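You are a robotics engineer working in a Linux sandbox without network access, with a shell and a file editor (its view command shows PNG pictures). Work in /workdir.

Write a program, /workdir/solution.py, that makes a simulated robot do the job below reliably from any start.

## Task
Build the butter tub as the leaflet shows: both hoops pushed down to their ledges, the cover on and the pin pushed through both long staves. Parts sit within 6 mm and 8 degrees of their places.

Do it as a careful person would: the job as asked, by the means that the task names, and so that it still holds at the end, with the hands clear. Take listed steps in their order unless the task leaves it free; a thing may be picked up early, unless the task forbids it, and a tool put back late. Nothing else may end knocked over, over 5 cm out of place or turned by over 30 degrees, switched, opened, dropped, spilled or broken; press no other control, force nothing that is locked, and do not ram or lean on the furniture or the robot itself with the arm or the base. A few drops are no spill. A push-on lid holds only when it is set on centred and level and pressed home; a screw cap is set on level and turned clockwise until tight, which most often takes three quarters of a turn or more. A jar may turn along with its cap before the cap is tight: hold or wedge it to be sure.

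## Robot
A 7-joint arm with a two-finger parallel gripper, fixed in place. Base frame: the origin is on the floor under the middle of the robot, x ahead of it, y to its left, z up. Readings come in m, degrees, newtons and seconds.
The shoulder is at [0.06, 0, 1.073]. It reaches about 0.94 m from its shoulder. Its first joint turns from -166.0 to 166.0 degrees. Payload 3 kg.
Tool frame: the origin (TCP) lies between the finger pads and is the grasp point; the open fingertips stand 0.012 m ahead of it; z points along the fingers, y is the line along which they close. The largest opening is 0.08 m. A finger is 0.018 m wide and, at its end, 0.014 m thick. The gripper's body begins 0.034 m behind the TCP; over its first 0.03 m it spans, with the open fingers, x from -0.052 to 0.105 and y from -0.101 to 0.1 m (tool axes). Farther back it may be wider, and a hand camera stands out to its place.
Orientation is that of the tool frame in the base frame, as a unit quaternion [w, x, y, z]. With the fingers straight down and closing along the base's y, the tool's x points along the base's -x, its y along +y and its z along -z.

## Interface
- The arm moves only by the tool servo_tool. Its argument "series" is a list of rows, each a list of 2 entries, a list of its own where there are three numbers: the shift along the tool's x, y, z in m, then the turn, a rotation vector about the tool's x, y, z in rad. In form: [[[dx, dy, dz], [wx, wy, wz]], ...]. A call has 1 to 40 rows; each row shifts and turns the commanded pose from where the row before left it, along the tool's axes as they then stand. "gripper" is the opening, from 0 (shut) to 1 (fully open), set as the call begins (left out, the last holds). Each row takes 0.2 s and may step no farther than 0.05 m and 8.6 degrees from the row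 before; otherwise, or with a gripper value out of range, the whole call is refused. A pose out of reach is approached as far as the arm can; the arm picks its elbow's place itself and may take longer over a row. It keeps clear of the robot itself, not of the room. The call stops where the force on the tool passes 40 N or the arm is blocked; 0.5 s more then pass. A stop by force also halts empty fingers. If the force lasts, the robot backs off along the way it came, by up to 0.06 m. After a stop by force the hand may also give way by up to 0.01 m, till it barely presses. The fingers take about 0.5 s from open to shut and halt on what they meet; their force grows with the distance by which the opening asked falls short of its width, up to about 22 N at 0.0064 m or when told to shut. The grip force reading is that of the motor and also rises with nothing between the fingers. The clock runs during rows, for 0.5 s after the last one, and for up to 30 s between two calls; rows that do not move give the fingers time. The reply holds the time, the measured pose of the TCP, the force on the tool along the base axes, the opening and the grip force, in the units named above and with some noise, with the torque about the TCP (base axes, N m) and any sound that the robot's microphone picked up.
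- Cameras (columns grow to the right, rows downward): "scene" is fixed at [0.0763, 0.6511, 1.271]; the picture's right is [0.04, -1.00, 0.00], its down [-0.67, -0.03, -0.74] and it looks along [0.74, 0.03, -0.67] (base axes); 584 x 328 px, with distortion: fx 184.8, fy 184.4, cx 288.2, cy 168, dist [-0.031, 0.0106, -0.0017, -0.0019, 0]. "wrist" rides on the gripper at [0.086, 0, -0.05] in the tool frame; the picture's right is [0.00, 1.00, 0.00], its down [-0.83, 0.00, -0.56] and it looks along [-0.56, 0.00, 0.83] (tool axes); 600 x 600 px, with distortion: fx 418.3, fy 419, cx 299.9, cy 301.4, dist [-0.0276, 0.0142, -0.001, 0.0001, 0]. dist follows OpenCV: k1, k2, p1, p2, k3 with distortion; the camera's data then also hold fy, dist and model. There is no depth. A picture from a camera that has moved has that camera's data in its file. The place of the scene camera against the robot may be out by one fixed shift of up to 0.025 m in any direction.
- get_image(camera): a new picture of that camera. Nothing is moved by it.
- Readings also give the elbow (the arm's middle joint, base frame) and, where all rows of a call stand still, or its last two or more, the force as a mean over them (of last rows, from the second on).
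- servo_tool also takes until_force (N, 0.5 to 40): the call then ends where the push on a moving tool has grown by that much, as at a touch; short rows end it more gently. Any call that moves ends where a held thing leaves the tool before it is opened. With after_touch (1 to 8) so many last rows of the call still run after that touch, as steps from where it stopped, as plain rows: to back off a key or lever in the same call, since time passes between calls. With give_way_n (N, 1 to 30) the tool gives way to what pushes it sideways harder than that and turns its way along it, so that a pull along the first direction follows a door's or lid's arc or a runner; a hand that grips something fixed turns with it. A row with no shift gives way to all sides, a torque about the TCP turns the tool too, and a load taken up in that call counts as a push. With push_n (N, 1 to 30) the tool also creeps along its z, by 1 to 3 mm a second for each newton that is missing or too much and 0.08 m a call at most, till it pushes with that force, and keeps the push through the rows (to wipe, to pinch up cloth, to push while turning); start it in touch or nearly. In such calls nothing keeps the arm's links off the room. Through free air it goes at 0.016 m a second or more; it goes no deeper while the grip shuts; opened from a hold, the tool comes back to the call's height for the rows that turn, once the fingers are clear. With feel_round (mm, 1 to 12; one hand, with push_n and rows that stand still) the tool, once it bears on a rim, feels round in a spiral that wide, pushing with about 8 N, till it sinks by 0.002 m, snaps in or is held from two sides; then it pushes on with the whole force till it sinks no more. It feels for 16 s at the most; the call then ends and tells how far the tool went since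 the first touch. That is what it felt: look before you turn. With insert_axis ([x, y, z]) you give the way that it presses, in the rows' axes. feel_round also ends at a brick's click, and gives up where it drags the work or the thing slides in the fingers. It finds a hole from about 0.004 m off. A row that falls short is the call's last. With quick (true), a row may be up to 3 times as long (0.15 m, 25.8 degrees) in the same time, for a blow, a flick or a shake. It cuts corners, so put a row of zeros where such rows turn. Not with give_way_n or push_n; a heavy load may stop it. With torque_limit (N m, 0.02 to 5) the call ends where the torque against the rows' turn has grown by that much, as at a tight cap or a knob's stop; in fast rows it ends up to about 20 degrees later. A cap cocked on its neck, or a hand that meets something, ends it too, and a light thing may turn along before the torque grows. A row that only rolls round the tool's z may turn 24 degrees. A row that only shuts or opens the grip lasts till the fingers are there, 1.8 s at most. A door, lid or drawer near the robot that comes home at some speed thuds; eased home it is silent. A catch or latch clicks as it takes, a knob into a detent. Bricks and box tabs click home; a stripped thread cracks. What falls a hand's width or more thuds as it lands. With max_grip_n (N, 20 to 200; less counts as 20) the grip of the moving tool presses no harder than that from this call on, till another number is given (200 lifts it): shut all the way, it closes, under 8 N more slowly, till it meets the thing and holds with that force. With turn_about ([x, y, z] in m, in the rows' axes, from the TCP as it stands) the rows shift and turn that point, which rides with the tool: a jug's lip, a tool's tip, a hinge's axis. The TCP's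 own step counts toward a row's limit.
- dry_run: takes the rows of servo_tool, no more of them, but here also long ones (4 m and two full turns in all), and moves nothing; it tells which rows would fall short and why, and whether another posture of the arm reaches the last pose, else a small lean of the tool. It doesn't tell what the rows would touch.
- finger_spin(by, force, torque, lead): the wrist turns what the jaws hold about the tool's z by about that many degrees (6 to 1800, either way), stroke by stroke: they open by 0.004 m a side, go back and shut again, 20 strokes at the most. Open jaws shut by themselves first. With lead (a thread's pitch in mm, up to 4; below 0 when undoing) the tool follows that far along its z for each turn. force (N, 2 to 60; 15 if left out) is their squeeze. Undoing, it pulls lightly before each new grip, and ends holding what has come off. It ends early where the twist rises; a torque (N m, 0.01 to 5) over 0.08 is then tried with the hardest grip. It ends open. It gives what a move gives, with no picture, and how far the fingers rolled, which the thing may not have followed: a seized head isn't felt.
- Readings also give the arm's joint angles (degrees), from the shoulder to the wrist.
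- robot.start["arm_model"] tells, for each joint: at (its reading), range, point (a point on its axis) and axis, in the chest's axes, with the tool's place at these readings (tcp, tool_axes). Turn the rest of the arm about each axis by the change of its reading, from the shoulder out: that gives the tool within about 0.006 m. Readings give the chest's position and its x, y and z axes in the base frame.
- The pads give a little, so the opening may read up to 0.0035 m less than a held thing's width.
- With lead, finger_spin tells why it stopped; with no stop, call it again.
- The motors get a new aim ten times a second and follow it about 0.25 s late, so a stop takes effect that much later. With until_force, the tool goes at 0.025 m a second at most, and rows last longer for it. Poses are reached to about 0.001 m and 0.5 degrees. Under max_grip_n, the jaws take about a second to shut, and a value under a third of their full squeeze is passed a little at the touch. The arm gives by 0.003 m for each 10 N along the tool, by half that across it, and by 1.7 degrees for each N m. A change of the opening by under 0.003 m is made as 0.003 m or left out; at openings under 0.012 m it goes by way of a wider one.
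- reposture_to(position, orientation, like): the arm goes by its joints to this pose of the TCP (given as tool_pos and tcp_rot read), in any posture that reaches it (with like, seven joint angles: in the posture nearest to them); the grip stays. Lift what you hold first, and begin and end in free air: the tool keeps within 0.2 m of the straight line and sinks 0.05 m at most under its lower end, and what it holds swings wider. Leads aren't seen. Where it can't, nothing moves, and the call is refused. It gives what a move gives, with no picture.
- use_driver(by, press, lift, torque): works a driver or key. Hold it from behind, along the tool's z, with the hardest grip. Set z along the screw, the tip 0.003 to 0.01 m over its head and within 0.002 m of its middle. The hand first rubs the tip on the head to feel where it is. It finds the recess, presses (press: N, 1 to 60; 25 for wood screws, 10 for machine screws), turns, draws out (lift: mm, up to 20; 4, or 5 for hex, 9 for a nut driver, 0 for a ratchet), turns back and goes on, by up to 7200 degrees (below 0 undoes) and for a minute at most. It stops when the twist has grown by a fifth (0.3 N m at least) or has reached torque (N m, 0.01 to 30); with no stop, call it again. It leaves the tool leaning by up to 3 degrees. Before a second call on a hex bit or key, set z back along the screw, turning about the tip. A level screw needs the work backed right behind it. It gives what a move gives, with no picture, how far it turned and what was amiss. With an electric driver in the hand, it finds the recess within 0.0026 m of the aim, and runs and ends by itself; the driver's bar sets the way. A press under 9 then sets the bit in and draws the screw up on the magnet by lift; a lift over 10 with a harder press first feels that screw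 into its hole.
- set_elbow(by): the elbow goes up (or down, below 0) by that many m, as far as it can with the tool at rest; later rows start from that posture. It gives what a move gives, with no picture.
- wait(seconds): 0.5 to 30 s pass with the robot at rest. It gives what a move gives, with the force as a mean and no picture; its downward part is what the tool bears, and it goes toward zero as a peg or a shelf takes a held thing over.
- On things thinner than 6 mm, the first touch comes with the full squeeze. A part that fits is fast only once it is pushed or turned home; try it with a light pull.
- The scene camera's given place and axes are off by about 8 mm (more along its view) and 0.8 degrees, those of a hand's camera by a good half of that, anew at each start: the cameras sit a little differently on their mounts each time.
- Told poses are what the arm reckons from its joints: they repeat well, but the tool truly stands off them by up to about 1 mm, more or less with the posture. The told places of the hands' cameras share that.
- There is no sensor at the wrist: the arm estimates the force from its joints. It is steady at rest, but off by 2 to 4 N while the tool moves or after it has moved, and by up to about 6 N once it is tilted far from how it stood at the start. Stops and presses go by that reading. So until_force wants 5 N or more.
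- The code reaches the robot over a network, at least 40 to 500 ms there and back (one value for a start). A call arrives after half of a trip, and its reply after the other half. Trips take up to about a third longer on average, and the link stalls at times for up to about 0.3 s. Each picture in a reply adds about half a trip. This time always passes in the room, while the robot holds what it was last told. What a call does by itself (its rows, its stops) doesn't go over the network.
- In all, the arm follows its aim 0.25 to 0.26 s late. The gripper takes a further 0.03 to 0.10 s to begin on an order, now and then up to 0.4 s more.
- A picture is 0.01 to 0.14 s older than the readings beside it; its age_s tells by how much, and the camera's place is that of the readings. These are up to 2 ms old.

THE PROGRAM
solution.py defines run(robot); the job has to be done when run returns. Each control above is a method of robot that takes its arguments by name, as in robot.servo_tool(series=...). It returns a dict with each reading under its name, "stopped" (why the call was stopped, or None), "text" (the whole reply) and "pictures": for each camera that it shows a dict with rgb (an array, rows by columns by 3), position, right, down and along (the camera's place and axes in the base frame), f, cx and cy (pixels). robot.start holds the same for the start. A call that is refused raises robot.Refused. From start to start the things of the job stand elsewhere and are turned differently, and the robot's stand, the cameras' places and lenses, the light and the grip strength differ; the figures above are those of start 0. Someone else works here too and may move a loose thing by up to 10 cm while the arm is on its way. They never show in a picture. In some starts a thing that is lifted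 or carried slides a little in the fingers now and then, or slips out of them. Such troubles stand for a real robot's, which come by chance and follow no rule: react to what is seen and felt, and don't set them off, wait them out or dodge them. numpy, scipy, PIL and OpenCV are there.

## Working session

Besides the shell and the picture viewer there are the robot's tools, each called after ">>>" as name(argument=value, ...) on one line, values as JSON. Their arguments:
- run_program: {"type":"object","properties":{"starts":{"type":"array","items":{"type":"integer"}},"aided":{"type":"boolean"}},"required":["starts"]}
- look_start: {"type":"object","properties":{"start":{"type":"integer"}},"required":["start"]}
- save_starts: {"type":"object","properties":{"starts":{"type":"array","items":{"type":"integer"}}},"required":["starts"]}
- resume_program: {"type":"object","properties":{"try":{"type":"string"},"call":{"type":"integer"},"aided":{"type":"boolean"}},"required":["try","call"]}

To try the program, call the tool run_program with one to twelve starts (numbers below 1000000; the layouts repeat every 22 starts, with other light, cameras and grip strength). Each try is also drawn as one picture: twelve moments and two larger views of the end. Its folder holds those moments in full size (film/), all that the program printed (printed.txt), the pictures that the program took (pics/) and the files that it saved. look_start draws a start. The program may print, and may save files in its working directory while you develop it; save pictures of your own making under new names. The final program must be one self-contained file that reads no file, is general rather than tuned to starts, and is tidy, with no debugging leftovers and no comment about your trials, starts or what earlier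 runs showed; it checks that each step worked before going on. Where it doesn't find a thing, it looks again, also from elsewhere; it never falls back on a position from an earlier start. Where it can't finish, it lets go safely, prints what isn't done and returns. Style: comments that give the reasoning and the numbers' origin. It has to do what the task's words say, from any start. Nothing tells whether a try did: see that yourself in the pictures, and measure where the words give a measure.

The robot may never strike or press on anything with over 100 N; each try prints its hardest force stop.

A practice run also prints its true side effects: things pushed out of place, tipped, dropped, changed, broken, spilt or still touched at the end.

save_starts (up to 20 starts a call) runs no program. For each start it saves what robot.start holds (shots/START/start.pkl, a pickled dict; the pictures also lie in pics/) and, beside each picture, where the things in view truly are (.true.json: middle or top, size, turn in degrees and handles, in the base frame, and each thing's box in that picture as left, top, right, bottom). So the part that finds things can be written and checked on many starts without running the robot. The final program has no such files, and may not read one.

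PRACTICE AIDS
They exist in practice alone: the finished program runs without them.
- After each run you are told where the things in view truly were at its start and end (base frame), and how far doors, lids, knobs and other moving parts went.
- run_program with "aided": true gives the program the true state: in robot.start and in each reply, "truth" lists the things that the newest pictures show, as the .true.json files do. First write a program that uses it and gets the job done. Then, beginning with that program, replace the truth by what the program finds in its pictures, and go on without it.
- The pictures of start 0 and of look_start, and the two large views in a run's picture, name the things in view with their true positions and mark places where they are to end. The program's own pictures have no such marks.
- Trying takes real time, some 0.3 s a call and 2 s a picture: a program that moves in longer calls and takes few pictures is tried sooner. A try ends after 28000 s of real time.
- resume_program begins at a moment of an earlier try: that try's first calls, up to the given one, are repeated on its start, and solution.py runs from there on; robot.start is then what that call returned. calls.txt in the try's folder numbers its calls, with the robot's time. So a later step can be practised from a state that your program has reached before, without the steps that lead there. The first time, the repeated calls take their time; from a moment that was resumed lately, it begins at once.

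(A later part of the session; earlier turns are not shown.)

>>> resume_program(try="045_start264", call=119, aided=true)

```text
start 264: the program ran to its end; ended at 350 s after 95 calls; force stops 1, the hardest at 40 N; side effects: none; picture: runs/046_start264/film.png
truly, at the start (base frame, m): long stave middle [0.381, 0.594, 0.734], turned 12.0 degrees; short stave middle [0.177, 0.463, 0.731], turned -53.0 degrees; short stave middle [0.421, 0.486, 0.754], turned -147.0 degrees; short stave middle [0.349, 0.367, 0.753], turned -148.0 degrees; short stave middle [0.483, 0.135, 0.746], turned 120.0 degrees; long stave middle [0.245, 0.66, 0.727], turned -30.0 degrees; short stave middle [0.477, 0.227, 0.736], turned 48.0 degrees; short stave middle [0.402, 0.523, 0.792], turned -112.0 degrees; short stave middle [0.457, 0.205, 0.753], turned 139.0 degrees; short stave middle [0.5, 0.316, 0.792], turned -115.0 degrees; light hoop middle [0.735, 0.149, 0.738], turned -45.0 degrees; dark hoop middle [0.756, -0.138, 0.738], turned -125.0 degrees; tub cover middle [0.897, 0.043, 0.746], turned -67.0 degrees; locking pin middle [0.575, 0.455, 0.733], turned -128.0 degrees; stave board middle [0.559, 0.219, 0.736], turned -45.0 degrees; tub bottom middle [0.594, 0.255, 0.744], turned -45.0 degrees
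truly, at the end (base frame, m): long stave middle [0.381, 0.594, 0.734], turned 12.0 degrees; short stave middle [0.177, 0.463, 0.731], turned -54.0 degrees; short stave middle [0.421, 0.486, 0.754], turned -147.0 degrees; short stave middle [0.349, 0.367, 0.753], turned -148.0 degrees; short stave middle [0.481, 0.14, 0.737], turned -145.0 degrees; long stave middle [0.245, 0.66, 0.727], turned -30.0 degrees; short stave middle [0.604, -0.003, 0.736], turned -93.0 degrees; short stave middle [0.402, 0.523, 0.792], turned -112.0 degrees; short stave middle [0.448, 0.406, 0.792], turned -45.0 degrees; short stave middle [0.332, 0.522, 0.792], turned -44.0 degrees; light hoop middle [0.735, 0.149, 0.738], turned -45.0 degrees; dark hoop middle [0.756, -0.138, 0.738], turned -125.0 degrees; tub cover middle [0.897, 0.043, 0.746], turned -67.0 degrees; locking pin middle [0.575, 0.455, 0.733], turned -128.0 degrees; tub bottom middle [0.594, 0.255, 0.744], turned -45.0 degrees; stave board middle [0.559, 0.219, 0.736], turned -45.0 degrees
stave True s0.76 2 [ 0.3  0.1 -0.3] [-0.1 -0.1  0.1]
   glance [-0.  -0.1 -0.1]
  [131 t214 c2] STOP servo_tool [-0.4  0.4  0.6] stopped in row 11: the force on the tool passed its limit at 40 N (the readings are from after the stop); the commanded pose is now the measured one
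   feel short 11.8 F [-0.4  0.4  0.6] stopped in row 11: the force on the tool passed it
   update short stave False s0.76 2 [0. 0. 0.] [-0.  0.  0.]
   update light hoop True s0.70 4 [ 0.1 -0.  -0. ] [-0.1  0.  -0. ]
   update short stave True s0.70 3 [ 1.4  5.7 -4.1] [ 4.4 -0.7  0.7]
   update short stave False s0.76 6 [0. 0. 0.] [-0.  0.  0.]
   update short stave True s0.68 3 [ -0.7   1.9 -11.4] [ 0.7  1.5 -7.2]
[163 t254 c4] SEARCH 7 missing {} strays 0 UNSEEN [] UNTRUE []
[163 t254 c4] Trouble: the short stave was not where it had been seen
checkpoint 163  t=254 cpu=4
[163 t254 c7] MOVE short stave (-66,-134,22) up [0.97 0.03 0.26] -> None (-210,5,62) c2.2
   update short stave True s0.70 2 [-0.6 -0.   0.1] [ 0.1 -0.2 -0.8]
  take w40 at [14.  0. 90.] way [-0.79  0.   -0.62] down -0.92 
   glance [0.  0.1 0.1]
   held s0.78   [180 t282 c8] in hand gap 39.1 True [ 1.   0.2 -0.2] [ 0.5 -0.5  0.2]
   held s0.76   [183 t289 c8] in hand gap 37.8 True [-0.5 -0.4 -0.4] [-0.2  0.4 13. ]
   held s0.78   [186 t292 c9] in hand gap 37.8 True [ 0.4 -0.   0. ] [-0.1 -0.   0.1]
   feel short 1.5 F [-1.   1.1  3.1] stopped in row 14: the force on the tool changed b
checkpoint 189  t=301 cpu=9
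[189 t301 c10] MOVE short stave (-73,-97,6) up [-1.   -0.06 -0.07] -> None (190,-175,6) c4.0
   update short stave True s0.70 2 [ 0.3  0.2 -0.1] [ 0.1 -0.2  0.3]
  take w42 at [-3.  0. 34.] way [0.91 0.   0.42] down -0.93 shallow
   glance [-0.1 -0.2  0.2]
   feel short 1.8 F [0.3 1.6 2.3] stopped in row 13: the force on the tool changed b
   held s0.71   [206 t328 c11] in hand gap 40.5 True [-0.8  0.7  0.6] [0.9 0.5 1.3]
   held s0.70   [210 t334 c11] in hand gap 40.5 True [ 0.1 -1.   0.4] [ 0.  -0.1 -0.6]
   feel short 2.5 F [-0.5  1.5  2.9] stopped in row 15: the force on the tool changed b
checkpoint 213  t=343 cpu=12
['the staves', 'putting the light hoop on', 'pushing the light hoop down', 'putting the dark hoop on', 'pushing the dark hoop down', 'putting the cover on', 'putting the pin on']
[('light hoop', [0.735, 0.149, 0.738], 0), ('dark hoop', [0.756, -0.138, 0.738], 0), ('tub cover', [0.897, 0.043, 0.746], 0), ('locking pin', [0.575, 0.455, 0.733], 6), ('tub bottom', [0.594, 0.255, 0.744], 0)]
```

```bash
cd /workdir/dev; wc -l src/*.py; cat /workdir/runs/046_start264/calls.txt | tail -30; ls /workdir/runs | tail
```

```text
   186 src/10_geometry.py
   218 src/20_parts.py
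   145 src/30_arm.py
   337 src/40_vision.py
   476 src/50_finding.py
   194 src/60_motion.py
   440 src/70_scene.py
   324 src/80_grasps.py
   315 src/82_places.py
   219 src/84_plans.py
   332 src/86_hand.py
   153 src/90_job.py
  3339 total
185 292.2 s servo_tool
186 292.4 s get_image
187 296.5 s servo_tool
188 298.0 s servo_tool
189 301.0 s servo_tool
190 307.0 s servo_tool
191 308.0 s servo_tool
192 308.3 s get_image
193 310.4 s servo_tool
194 311.4 s servo_tool
195 311.7 s get_image
196 313.4 s servo_tool
197 316.4 s servo_tool
198 317.3 s servo_tool
199 317.6 s get_image
200 318.8 s servo_tool
201 322.5 s servo_tool
202 324.2 s servo_tool
203 325.8 s servo_tool
204 327.2 s servo_tool
205 328.1 s servo_tool
206 328.5 s get_image
207 331.8 s reposture_to
208 332.8 s servo_tool
209 333.8 s servo_tool
210 334.1 s get_image
211 338.8 s servo_tool
212 340.0 s servo_tool
213 342.9 s servo_tool
214 349.5 s servo_tool
044_start252
045_start264
045_start265
045_start266
045_start267
045_start268
045_start269
045_start270
045_start271
046_start264
```

```bash
cd /workdir/dev; cat src/84_plans.py src/82_places.py
```

```text
# ------------------------------------------------------------------ choosing the next move


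@dataclass
class Move:
    """A part to be carried by a plan (the holds to take it and to set it down), slid by a run of motions, or pushed by a step."""

    part: Part
    end: np.ndarray
    plan: list = None
    motions: np.ndarray = None
    sinks: bool = False
    step: np.ndarray = None


@contextmanager
def supposing(part, T):
    actual, part.T = part.T, T
    try:
        yield
    finally:
        part.T = actual


def carry(scene, part, places, then=None, extra=NO_BOXES):
    """The best move of the part to one of the places after which then() holds. With places None, any way to take it."""
    obstacles = np.concatenate([scene.obstacles(part), extra])
    starts, grasps = picks(part, scene.parts(part), obstacles)
    if not starts or places is None:
        plan = cheapest([starts], obstacles)
        return plan and Move(part, part.T, plan)
    ends = drops(part.shape, grasps, places() if callable(places) else places, obstacles)
    for _ in range(5):
        plan = cheapest([starts, ends], obstacles)
        if not plan:
            break
        with supposing(part, plan[1].T):
            good = then is None or then()
        laden = np.concatenate([hand_boxes(plan[0].width), placed(inv(plan[0].grasp), part.shape.boxes)])
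        if good and route(plan[0].q_laden, plan[1].q_laden, laden, obstacles) is not None:
            return Move(part, plan[1].T, plan)
        ends = [hold for hold in ends if not close_to(hold.T, plan[1].T, 0.02, 20 * DEG)]
    return None


def lies(part):
    return part.shape is COVER or (part.shape not in HOOPS and abs(part.T[2, 2]) < 0.5)


def among(T, poses):
    return any(close_to(T, other, 0.015, 14 * DEG) for other in poses)


def slide(scene, part, then):
    """The shortest slide of a lying part after which then() holds."""
    refused = [end for _, end in scene.slides]
    for motions, end, sinks in slides(scene, part) if lies(part) else ():
        if len(refused) > len(scene.slides) + 60:
            break
        if not among(end, refused):
            with supposing(part, end):
                good = then()
            if good and sliding_path(scene, part, motions):
                return Move(part, end, motions=motions, sinks=sinks)
            refused.append(end)
    return None


def nudge(scene, part):
    """The best push for a lying part. It is less sure in its outcome than a slide, but also moves a part that is wedged."""
    for step in nudges(scene, part)[:20] if lies(part) else ():
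        end = shifted(part.T, step)
        if not among(end, [end for _, end in scene.slides]) and nudging_path(scene, part, step):
            return Move(part, end, step=step)
    return None


def stations(scene, part):
    """Where a part can wait: a stave in a slot, the others on the board."""
    return slot_places(scene, part) if part.shape in STAVES else lying_places(scene, part)


def first(moves):
    return next(filter(None, moves), None)


def uppermost(parts):
    return sorted(parts, key=lambda p: 0.02 * len(p.failed) - p.middle[2])


def moves_toward(scene, parts, goals):
    """Ever longer ways to bring one of the parts to a goal; the first move of each, or None."""
    def ready(part):
        return carry(scene, part, goals)

    def nearly_ready(part):
        return carry(scene, part, lambda: goals + stations(scene, part))

    for part in parts:
        yield ready(part)
    for part in parts:
        yield carry(scene, part, lambda: stations(scene, part), lambda: ready(part))
    for part in (p for p in parts if p.shape in STAVES and not nearly_ready(p)):
        yield carry(scene, part, lambda: lying_places(scene, part), lambda: nearly_ready(part))


def set_aside(scene, part, avoid, then=None):
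    """A move that takes a part well away from a point."""
    def away(places):
        for place in places:
            place.cost += 2 * np.exp(-norm((place.T[:3, 3] - avoid)[:2]) / 0.12)
        return [place for place in places if norm((apply(place.T, part.shape.middle) - part.middle)[:2]) > 0.03]

    return ((part.shape in STAVES and carry(scene, part, lambda: away(slot_places(scene, part)), then))
            or carry(scene, part, lambda: away(lying_places(scene, part, [avoid])), then))


def neighbours(scene, part, reach=0.14):
    """The loose parts round a part, the nearest first; those that were moved before come later."""
    near = [(gaps(part.boxes, other.boxes, reach).min(), other) for other in scene.loose if other is not part]
    return [other for gap, other in sorted(near, key=lambda n: n[0] + 0.04 * n[1].shoves)
            if gap < reach and other.shoves < 3]


def shove(scene, other, part, then=None):
    move = set_aside(scene, other, part.middle, then)
    other.shoves += bool(move)
    return move


def making_room(scene, part, wanted):
    """A move for a neighbour without which wanted() would find a move for the part."""
    for other in neighbours(scene, part)[:4]:
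        with supposing(other, shifted(other.T, UP)):
            helps = wanted()
        move = helps and shove(scene, other, part, wanted)
        if move:
            return move
    return None


def openness(scene, part):
    """How far a part lies from the tall things, less how far it lies beyond easy reach."""
    tall = np.concatenate([finished_tub(scene), boxes_of(filter(None, [scene.leaflet]))])
    return min(point_gaps(part.middle[None], tall).min(), 0.2) - max(0, out_from_shoulder(part.middle) - 0.7)


def moves_to_free(scene, parts):
    """Moves that let the hand get at one of the parts: by sliding or pushing it, or by taking its neighbours away."""
    def freeing_slide(part):
        return slide(scene, part, lambda: carry(scene, part, None))

    def slide_to_the_open(part):
        before = openness(scene, part)
        return slide(scene, part, lambda: openness(scene, part) > before + 0.015)

    shut_in = [part for part in parts if not carry(scene, part, None)] or parts
    for part in shut_in:        # after two slides that have left it where it was, pushes and slides take turns
        in_vain = sum(among(part.T, [start]) for start, _ in scene.slides)
        if in_vain and in_vain % 2 == 0:
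            yield nudge(scene, part)
    for part in shut_in:
        yield making_room(scene, part, partial(carry, scene, part, None))
    for part in shut_in:
        for other in neighbours(scene, part, 2 * MM):
            if other.middle[2] > part.middle[2]:
                yield shove(scene, other, part)
        yield freeing_slide(part)
    for part in shut_in:
        yield making_room(scene, part, partial(freeing_slide, part))
    for part in shut_in:
        for other in neighbours(scene, part):
            if other.middle[2] > scene.floor + 0.04 or other in neighbours(scene, part, 0.04):
                yield shove(scene, other, part)
    for part in shut_in:
        for other in neighbours(scene, part, 0.05):
            yield freeing_slide(other)
    yield from map(slide_to_the_open, shut_in)
    for part in shut_in + [other for part in shut_in for other in neighbours(scene, part, 0.01)]:
        yield nudge(scene, part)


def next_move(scene, shape, goals):
    """The next move toward one of the goals, or None. Where the hand has no room there, it is made, or the margins are cut."""
    def has_room(*without):
        obstacles = scene.obstacles(*without)
        return cheapest([drops(shape, grasps_of(shape), goals, obstacles)], obstacles)

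    parts = uppermost(p for p in scene.loose if p.shape is shape)
    move = first(moves_toward(scene, parts, goals))
    if not move and not has_room():
        if has_room(*scene.loose):
            return first(set_aside(scene, other, scene.tub.middle, has_room) for other in neighbours(scene, scene.tub, 0.2))
        for goal in goals:
            goal.squeeze = 2.5 * MM
        move = first(moves_toward(scene, parts, goals))
    return move or first(moves_to_free(scene, parts))


def clearing_move(scene):
    """A move for a part that the tub's staves would touch, or would shut in, while there is still room to get at it."""
    tub = finished_tub(scene)

    def stays_free(part):
        return gaps(part.boxes, tub).min() > 0.025 and carry(scene, part, None, extra=tub)

    def way_clear(part, near):
        then = partial(stays_free, part)
        return set_aside(scene, part, scene.tub.middle, then) or (near and slide(scene, part, then))

    for part in uppermost(p for p in scene.loose if p.shoves < 3):
        gap = gaps(part.boxes, tub, 0.15).min()
        if gap < 0.15 and not stays_free(part):
            move = way_clear(part, gap < 0.05)
            part.shoves += bool(move)
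            move = move or (gap < 0.05 and making_room(scene, part, partial(way_clear, part, True)))
            if move:
                return move
    return None
# ------------------------------------------------------------------ places, and sliding what cannot be gripped

BOARD_AREA = np.array([(-430, -215), (430, 115)]) * MM
TABLE_AREA = np.array([(-570, -232), (560, 260)]) * MM      # what there is of the table round the board
SHORT_TOP, LONG_TOP = GROOVE_FLOOR + SHORT.height, GROOVE_FLOOR + LONG.height
# Heights over the board: the hoops' lower rims on their ledges, the cover's plug within the staves.
HOME = {LIGHT_HOOP: 0.059, DARK_HOOP: 0.102, COVER: SHORT_TOP - 8 * MM}
# How the shut fingers may lean and turn on a lying part, in degrees, and how far behind it they come down to push it.
LEANS, TURNS = (0, 18, -18, 32, -32, 44, -44), (0, 180, 90, 270, 45, 135, 225, 315)
NUDGE_GAP = 3 * MM


def within(points, area, margin=0.0):
    return ((points[..., :2] > area[0] + margin) & (points[..., :2] < area[1] - margin)).all(-1)


def groove_place(scene, k, out=0.0, aside=0.0, along=0.0):
    """The k-th of ten places round the tub, leaning by so many degrees and shifted along the groove.

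    The stave comes from outside, where its bevels have room, but steeply: then it wedges
    its neighbours aside, whereas a level push would slide the tub. The groove is 23 mm deep
    and guides the foot once its 5.5 mm of chamfer are in.
    """
    turn = k * 36 * DEG
    local = pose(rot(2, turn + along / GROOVE_RADIUS)) @ pose(p=(GROOVE_RADIUS, 0, GROOVE_FLOOR))
    local = local @ nudged(np.eye(4), np.array([7, 0, 12]) * MM, np.array([0, 0, 0, -aside, out, 0]) * DEG)
    outside = 0.08 * UP + 0.016 * level_dir(turn)
    return Place(scene.tub, local, [0.028 * UP, outside, outside + 0.01 * UP], 0.05 * out, name=k, guided=0.016)


def groove_places(scene, k):
    """A stave that leans outward rights itself when let go; one that leans inward may stay so.

    It goes midway between two neighbours, and keeps 0.9 of the joint's 1.4 mm from a single one.
    Next to a long stave, a lean out and away from it makes room for the hand's body.
    """
    offsets = {side: apply(inv(groove_place(scene, j).T) @ scene.built[j].T, 0.1 * UP)[1]
               for side, j in ((-1, (k - 1) % 10), (1, (k + 1) % 10)) if j in scene.built}
    along = (np.mean(list(offsets.values())) if len(offsets) == 2
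             else sum(side * min(0, side * offset + 0.5 * MM) for side, offset in offsets.items()))
    away = {1: 1, 4: -1}.get(k % 5)
    return [groove_place(scene, k, 0.7, 0, along)] + ([groove_place(scene, k, 2, away, along)] if away and len(offsets) < 2 else [])


def final_places(scene, shape):
    """Where a hoop, the cover or the pin is let go. The tub slides before the arm feels a level push, so their way in is watched."""
    def on_long_staves(*point):
        return [apply(inv(scene.tub.T) @ scene.built[k].T, np.array(point) * MM) for k in (0, 5)]

    if shape is PIN:
        # Along the line between the two holes, till the head is 1.5 mm from the stave.
        # The tip meets them 143 and 27 mm before that. The hand looks just past each, so that a miss hardly moves the tub.
        near, far = on_long_staves(8, 0, HOLE_HEIGHT / MM)
        back = unit(near - far)
        return [Place(scene.tub, pose(axes(back, -UP), near - 0.1435 * back), [d * MM * back for d in (11, 21, 40, 85, 125, 137, 158)],
                      name=shape, slack=3 * MM, beyond=0, watched=True, hidden=0.06)]
    shorts = np.mean([apply(inv(scene.tub.T) @ scene.built[k].T, SHORT.height * UP) for k in range(10)], 0) * [1, 1, 0]
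    tops = on_long_staves(0, 0, LONG.height / MM)
    R = axes(UP, tops[0] - tops[1])
    if shape is COVER:
        # From above, its flats would catch on the long staves, which leave them under 1 mm. So it comes from the side, 6 mm over
        # the short staves, where its round rim leads it in. The flats meet the long staves 51 mm before the middle.
        over = (np.mean(on_long_staves(0, 0, 143), 0) - shorts) * [1, 1, 0] + 0.014 * UP
        ways = [[over + R @ (0, side * y * MM, z * MM) for y, z in ((0, 0), (42, 0), (68, 0), (68, 30))] for side in (-1, 1)]
        return [Place(scene.tub, pose(R, shorts + HOME[COVER] * UP), way, name=shape, slack=3 * MM, beyond=7 * MM, force=15, watched=True)
                for way in ways]
    # A hoop is led over the short staves till the inner finger is about to meet them.
    end = SHORT_TOP - 6 * MM
    way = [np.mean(tops, 0) * [1, 1, 0] - shorts + (LONG_TOP + height - end) * UP for height in (-0.014, 0.012)]
    return [Place(scene.tub, pose(R, shorts + end * UP), way, name=shape, slack=3 * MM, beyond=0, watched=True)]


def pushing_way(scene, shape, sides):
    """A posture over a hoop and the tool's poses down to its ledge, from the first of these sides that has room; or None.

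    The shut fingers lie along the hoop, with their inner edge 3.6 mm in from its rim and so 1 mm off
    the staves. The hand leans out so that its body clears them too.
    """
    obstacles = scene.obstacles(*(p for p in scene.built.values() if p.shape is not LONG))
    for side, lean in product(sides, np.array([15, 22]) * DEG):
        R = axes((-np.sin(lean), 0, -np.cos(lean)), (1, 0, 0))
        edge = np.array([shape.radius - 1.35 * MM, 0, HOME[shape] + 0.017 + 3.6 * MM * np.tan(lean)])
        home = scene.tub.T @ pose(rot(2, side * DEG)) @ pose(R, edge - R @ (-9 * MM, 0, 12 * MM))
        above = shifted(home, (SHORT_TOP + 0.035 - edge[2]) * UP)
        way = between(above, shifted(home, -7 * MM * UP), 0.015, 1)
        if gaps(placed(way, hand_boxes(0.0)), obstacles).min() > 2 * MM:
            for q in few_postures(above):
                down = follow(q, way)
                if down is not None and gaps(link_boxes(down), obstacles).min() > LINK_ROOM:
                    return q, above, home
    return None


def place_of(scene, part):
    """The name of the place that a part is in, or None. A hoop has its place once it is round the long staves."""
    shape, T = part.shape, inv(scene.tub.T) @ part.T
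    if shape in STAVES:
        k = int(round(heading(T[:3, 3]) / (36 * DEG))) % 10
        there = close_to(part.T, groove_place(scene, k).T, 5 * MM, 7 * DEG)
        return k if there and shape is stave_for(k) else None
    if shape is PIN:
        ends = apply(T, [(0, 0, 0), (0, 0, 0.145)]) - (GROOVE_FLOOR + HOLE_HEIGHT) * UP
        there = norm(ends[:, 1:], axis=1).max() < 0.01 and abs(ends[1, 0] - 0.064) < 5 * MM and ends[0, 0] < -0.07
    elif shape is COVER:
        there = norm(T[:3, 3] - HOME[shape] * UP) < 4 * MM and T[2, 2] > np.cos(4 * DEG)
    else:
        there = norm(T[:2, 3]) < 0.012 and HOME[shape] - 0.01 < T[2, 3] < LONG_TOP - 0.005 and T[2, 2] > np.cos(20 * DEG)
    return shape if there else None


def finished_tub(scene):
    """The boxes of all ten staves in their places."""
    return boxes_of([Part(stave_for(k), groove_place(scene, k).T) for k in range(10)])


def is_free(place, part, scene, margin):
    """Whether the loose parts leave room for this part in the place and on its way in."""
    others = np.concatenate([scene.clutter, boxes_of([p for p in scene.loose if p is not part])])
    poses = shifted(place.T, np.array([np.zeros(3)] + place.entry))
    return gaps(placed(poses, part.shape.boxes), others).min() > margin


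def slot_places(scene, part):
    """The free slots of the racks: a stave stands in one while the hand takes a new grip.

    It is hardly pressed down there, since that would squeeze it out of a shallow grip.
    """
    places = [Place(scene.board, pose(rot(2, turn), (x * MM, y * MM, 0)) @ pose(p=(-7 * MM, 0, 0)), [0.045 * UP], 1.0, beyond=MM)
              for x, y, turn in product(RACK_SLOTS, RACK_ROWS, (0, np.pi))]
    places = [place for place in places if is_free(place, part, scene, 7 * MM)]
    lying = [p.middle for p in scene.loose if p is not part and p.shape in STAVES and p.T[2, 2] < 0.9]
    for place in places:        # a stave that stands is in the way of those that lie near
        place.cost += sum(0.15 * np.exp(-norm((middle - place.T[:3, 3])[:2]) / 0.08) for middle in lying)
        place.cost += 6 * max(0, out_from_shoulder(place.T[:3, 3]) - 0.66)
        place.cost += 0.3 * (place.local[1, 3] < -0.1)      # what slips over the front rack may bounce off the table
        place.cost += sum(norm(miss - place.T[:3, 3]) < 0.03 for miss in scene.misses)
    return places


def resting(shape, flat_down=True):
    """The pose of a part that lies on the plane z = 0 with its middle over the origin and its length along x."""
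    if shape is PIN:                            # on its head and its tip
        R, support = rot(1, 88 * DEG), (9.9, 0, 145)
    elif shape in STAVES and flat_down:
        R, support = axes((1, 0, 0), UP), (0, 0, 0)
    elif shape in STAVES:                       # on its thickest step and its top
        R, support = rot(1, 90 * DEG + np.arctan(6 * MM / (shape.height - 0.057))), (14, 0, 52)
    else:
        R, support = np.eye(3), (0, 0, 0)
    return pose(R, -np.r_[(R @ shape.middle)[:2], (R @ support)[2] * MM])


def lying_places(scene, part, avoid=()):
    """Roomy places to lay a part on the board, in good reach, clear of the tub and far from the points to avoid."""
    shape, board = part.shape, scene.board
    x, y = np.meshgrid(np.arange(-0.41, 0.42, 0.025), np.arange(-0.2, 0.11, 0.025))
    spots = np.c_[x.ravel(), y.ravel(), 0 * x.ravel()]
    spots = spots[norm(spots - apply(inv(board.T), scene.tub.T[:3, 3]), axis=1) > 0.15]
    others = np.concatenate([scene.clutter, board.boxes[1:], boxes_of(scene.parts(part, board)), finished_tub(scene)])
    reach = out_from_shoulder(apply(board.T, spots))
    base = 2 * np.abs(reach - 0.55) + 8 * np.maximum(0, 0.43 - reach)
    for point in [*avoid, *scene.misses]:
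        base += np.exp(-norm((apply(board.T, spots) - point)[:, :2], axis=1) / 0.08)
    places = []
    turns = np.arange(1 if shape in HOOPS else 12) * 30 * DEG
    for flat_down, turn in product((True, False)[:1 + (shape in STAVES)], turns):
        local = pose(rot(2, turn), spots) @ resting(shape, flat_down)
        room = gaps(placed(board.T @ local, shape.boxes), others, 0.045).min(1)
        on_board = within(apply(local, shape.points[::5]), BOARD_AREA, -6 * MM).all(1)
        cost = np.where(on_board & (room > 7 * MM), base + 20 * (0.045 - room), np.inf)
        for _ in range(2):
            k = cost.argmin()
            if cost[k] < np.inf:
                places.append(Place(board, local[k], [0.05 * UP], 2 + cost[k], slack=0.015, lying=True))
                cost[norm(spots - spots[k], axis=1) < 0.08] = np.inf
    return sorted(places, key=lambda place: place.cost)


def slides(scene, part):
    """Level slides that bring a lying part to where the fingers have room beside it, the shortest first.

    Each is the run of motions on its way, the pose in which the part should come to lie, and whether it sinks on the way.
    """
    shape, board = part.shape, scene.board
    lie = resting(shape, part.T[2, 0] > 0)
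    length = 0 if shape is COVER else 2
    yaw = heading(board.T[:3, :3].T @ part.T[:3, length])
    steps = [np.zeros(3)] + [d * MM * level_dir(a) for d in (12, 24, 38, 55, 80, 115, 160, 220)
                             for a in np.r_[np.arange(0, 360, 22.5 if d < 50 else 11.25) * DEG, yaw, yaw + np.pi]]
    # The part turns evenly on its way, or mostly at the end, where it may have more room.
    turns = [(0, 1)] + [(sign * a * DEG, lag) for a in (10, 22, 38, 55, 72, 90) for sign in (-1, 1) for lag in (1, 3)]
    steps, (turns, lags) = np.repeat(steps, len(turns), 0), np.tile(turns, (len(steps), 1)).T
    spots = apply(inv(board.T), part.middle) * [1, 1, 0] + steps
    ends = pose(rot(2, yaw + turns), spots) @ lie
    rim = apply(ends, shape.points[::5])
    # It has to end with its middle well on the board, or wholly on the table. One that lies across the board's edge may stay so.
    on_board = within(spots, BOARD_AREA, 0.024) & (part.middle[2] > board.T[2, 3] + 2 * MM)
    on_table = ~within(rim, BOARD_AREA, -2 * MM).any(1) & within(rim, TABLE_AREA).all(1)
    ends = board.T @ shifted(ends, -BOARD_THICKNESS * on_table[:, None] * UP)

    def motions(which, share):
        R = rot(2, share ** lags[which] * turns[which])
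        shift = (1 - (1 - share) ** lags[which])[..., None] * steps[which]
        return pose(R, part.middle - R @ part.middle + shift @ board.T[:3, :3].T)

    on_edge = ~on_board & ~on_table & within(rim, TABLE_AREA).all(1) & (0 < within(rim[0], BOARD_AREA).mean() < 0.7)
    ends[on_edge] = motions(on_edge, 1) @ part.T
    others = scene.parts(part)
    standing = np.concatenate([scene.clutter, boxes_of([p for p in others if p is not board]), board.boxes[1:]])
    live = np.flatnonzero(on_board | on_table | on_edge)
    live = live[gaps(placed(ends[live], shape.boxes), standing).min(1) > MM]
    fixed = np.concatenate([solid(others), scene.tub.boxes])
    least = min(gaps(placed(part.T, shape.core), fixed).min() - 0.7 * MM, MM)
    for share in (0.1, 0.2, 0.35, 0.5, 0.65, 0.8, 0.9, 1):
        live = live[gaps(placed(motions(live, share) @ part.T, shape.core), fixed).min(1) > least]
    # The room for the fingers beside the best few places along its length.
    sides = np.array([box((x - 11, x + 11), (side * 24, side * 45), (3, 40))
                      for x in np.linspace(-0.7, 0.7, 5) * shape.size / MM for side in (-1, 1)])
    frames = board.T @ pose(rot(2, yaw + turns[live]), spots[live] - BOARD_THICKNESS * on_table[live, None] * UP)
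    room = gaps(placed(frames, sides), np.concatenate([standing, board.boxes[:1]]), 0.02)
    room = np.sort(room.reshape(len(live), 5, 2).min(2), 1)[:, -3:]
    # The hand can lean along the part, so one that points at the robot may lie 0.1 m farther out.
    outward = (frames[:, :3, 3] - SHOULDER) * [1, 1, 0]
    reach = norm(outward, axis=1) - 0.1 * np.abs(dot(unit(outward), frames[:, :3, 0]))
    cost = (norm(steps[live], axis=1) / 0.1 + np.abs(turns[live]) / (50 * DEG) + 0.15 * lags[live] + 0.5 * (room < 2 * MM).sum(1)
            + 6 * np.maximum(0, reach - 0.64) + 60 * np.maximum(0, reach - 0.77)
            + 15 * np.maximum(0, 0.17 - norm(frames[:, :3, 3] - scene.tub.middle, axis=1)))
    for k in live[np.argsort(np.where(room[:, -1] > 2 * MM, cost, np.inf))[:(room[:, -1] > 2 * MM).sum()]]:
        yield motions(k, np.linspace(0, 1, 13)), ends[k], abs(apply(ends[k], shape.middle)[2] - part.middle[2]) > 2 * MM


def fingertips_at(point, line, across, lean):
    """The tool with its fingertips' lowest edge at a point, closing at an angle across a level line and leaning (degrees)."""
    closing = rot(2, across * DEG) @ line
    way = from_rotvec(lean * DEG * closing) @ -UP
    side = np.cross(closing, way)
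    return pose(axes(way, side), point - 0.012 * way + 9 * MM * np.sign(np.round(side[2], 3)) * side)


def posture_over(path, obstacles):
    """A posture from which the shut fingers can come down to a path, follow it and rise again; or None."""
    above = shifted(path[0], 0.04 * UP)
    poses = np.concatenate([between(above, path[0], 0.02, 1), path, [shifted(path[-1], 0.04 * UP)]])
    if in_reach(poses).all() and gaps(placed(poses, hand_boxes(0.0)), obstacles).min() > 1.5 * MM:
        for q in few_postures(above):
            run = follow(q, poses)
            if run is not None and gaps(link_boxes(run), obstacles).min() > LINK_ROOM:
                return q
    return None


def sliding_path(scene, part, motions):
    """A posture over the part and the tool's poses by which the shut fingertips press on it and slide it; or None."""
    shape = part.shape
    # Three points to press on; for a stave also some nearer its ends, in case the hand has no room at those.
    if shape in STAVES and part.T[2, 0] > 0:
        points = [(14, 0, 30), (11, 0, 75), (8, 0, shape.height / MM - 17), (14, 0, 10)]
    elif shape in STAVES:                       # between the two places on which it rests
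        points = [(0, 0, z) for z in (*np.linspace(66, shape.height / MM - 22, 3), 45, shape.height / MM - 8)]
    else:
        points = [(x, 0, 32) for x in (-22, 0, 22)] if shape is COVER else [(0, 0, z) for z in (40, 90, 158)]
    points = apply(part.T, np.array(points) * MM) + (np.outer((5, 5, 9.9), UP) * MM if shape is PIN else 0)
    length = unit(part.T[:3, 0 if shape is COVER else 2] * [1, 1, 0])
    # The part turns with the fingers only if they touch it along a line, which on a stave's arc is its crown, and
    # if they also move it by some 0.7 mm for each degree. So it is pressed where it moves the most.
    turn = abs(to_rotvec(motions[-1, :3, :3])[2]) / DEG
    travels = norm(apply(motions[-1], points) - points, axis=1)
    order = np.argsort(-travels[:3]) if turn > 1 else (1, 0, 2)
    arched = turn > 1 and shape in STAVES and part.T[2, 0] > 0
    obstacles = scene.obstacles(part)
    for lean, k, across in [*product(LEANS, order, TURNS), *product(LEANS, range(3, len(points)), TURNS)]:
        if travels[k] >= 0.7 * MM * turn and not (arched and lean and across % 180):
            path = motions @ fingertips_at(points[k], length, across, lean)
            q = posture_over(path, obstacles)
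            if q is not None:
                return q, path
    return None


def nudges(scene, part):
    """Straight, level pushes that take a part from among its neighbours, the best first. How it then lies is seen afterwards."""
    shape, board, others = part.shape, scene.board, scene.parts(part)
    ways = level_dir(np.r_[np.arange(0, 360, 22.5) * DEG + heading(board.T[:3, 0]), heading(part.T[:3, 2]) + (0, np.pi)])
    steps = np.concatenate([d * MM * ways for d in (20, 45, 75, 110, 150)])
    # Pushed at its end it may veer, so it keeps off the table's edges. It may brush what lies, but not what stands.
    steps = steps[within(apply(inv(board.T), part.middle + steps), TABLE_AREA, 0.05)]
    standing = np.concatenate([scene.clutter, boxes_of(p for p in others if p is scene.tub or p.middle[2] > scene.floor + 0.05)])
    for own, fixed, enough, give in ((shape.core, solid(others), MM, 1.5 * MM), (shape.boxes, standing, 8 * MM, 0.5 * MM)):
        least = min(gaps(placed(part.T, own), fixed).min(), enough) - give
        for share in np.linspace(0.1, 1, 10):
            steps = steps[gaps(placed(shifted(part.T, share * steps), own), fixed).min(1) > least]
    near = np.concatenate([boxes_of(p for p in scene.loose if p is not part), board.boxes[1:]])
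    outlines, middles = apply(shifted(part.T, steps), shape.points[::8]), part.middle + steps
    crowding = np.array([np.exp(-point_gaps(points, near).min(1) / 0.02).mean() for points in outlines])
    cost = (4 * crowding + 2 * norm(steps, axis=1) + 6 * np.maximum(0, out_from_shoulder(middles) - 0.64)
            + 15 * np.maximum(0, 0.15 - norm(middles - scene.tub.middle, axis=1)))
    return steps[np.argsort(cost)]


def nudging_path(scene, part, step):
    """A posture and the tool's poses by which the shut fingers push a part in line with its middle; or None."""
    way, obstacles = unit(step), scene.obstacles(part)
    points = apply(part.T, part.shape.points) - part.middle
    points = points[np.abs(points @ np.cross(UP, way)) < 0.012]
    rear = points[points @ way < (points @ way).min() + 0.012]
    backs = np.arange(-0.01, 0.06, 0.001)
    for lean, depth, across in product(LEANS, np.array([10, 7, 4.5]) * MM, TURNS):
        tool = fingertips_at(part.middle + (rear @ way).min() * way + (rear[:, 2].max() - depth) * UP, way, across, lean)
        starts = shifted(tool, -backs[:, None] * way)
        clear = gaps(placed(starts, hand_boxes(0.0)), part.boxes).min(1) > NUDGE_GAP
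        if clear[-1]:
            path = shifted(starts[clear.argmax()], np.linspace(0, 1, 13)[:, None] * (step + NUDGE_GAP * way))
            q = posture_over(path, obstacles)
            if q is not None and gaps(placed(shifted(path[0], np.outer((0.01, 0.02, 0.04), UP)), hand_boxes(0.0)), part.boxes).min() > MM:
                return q, path
    return None
```

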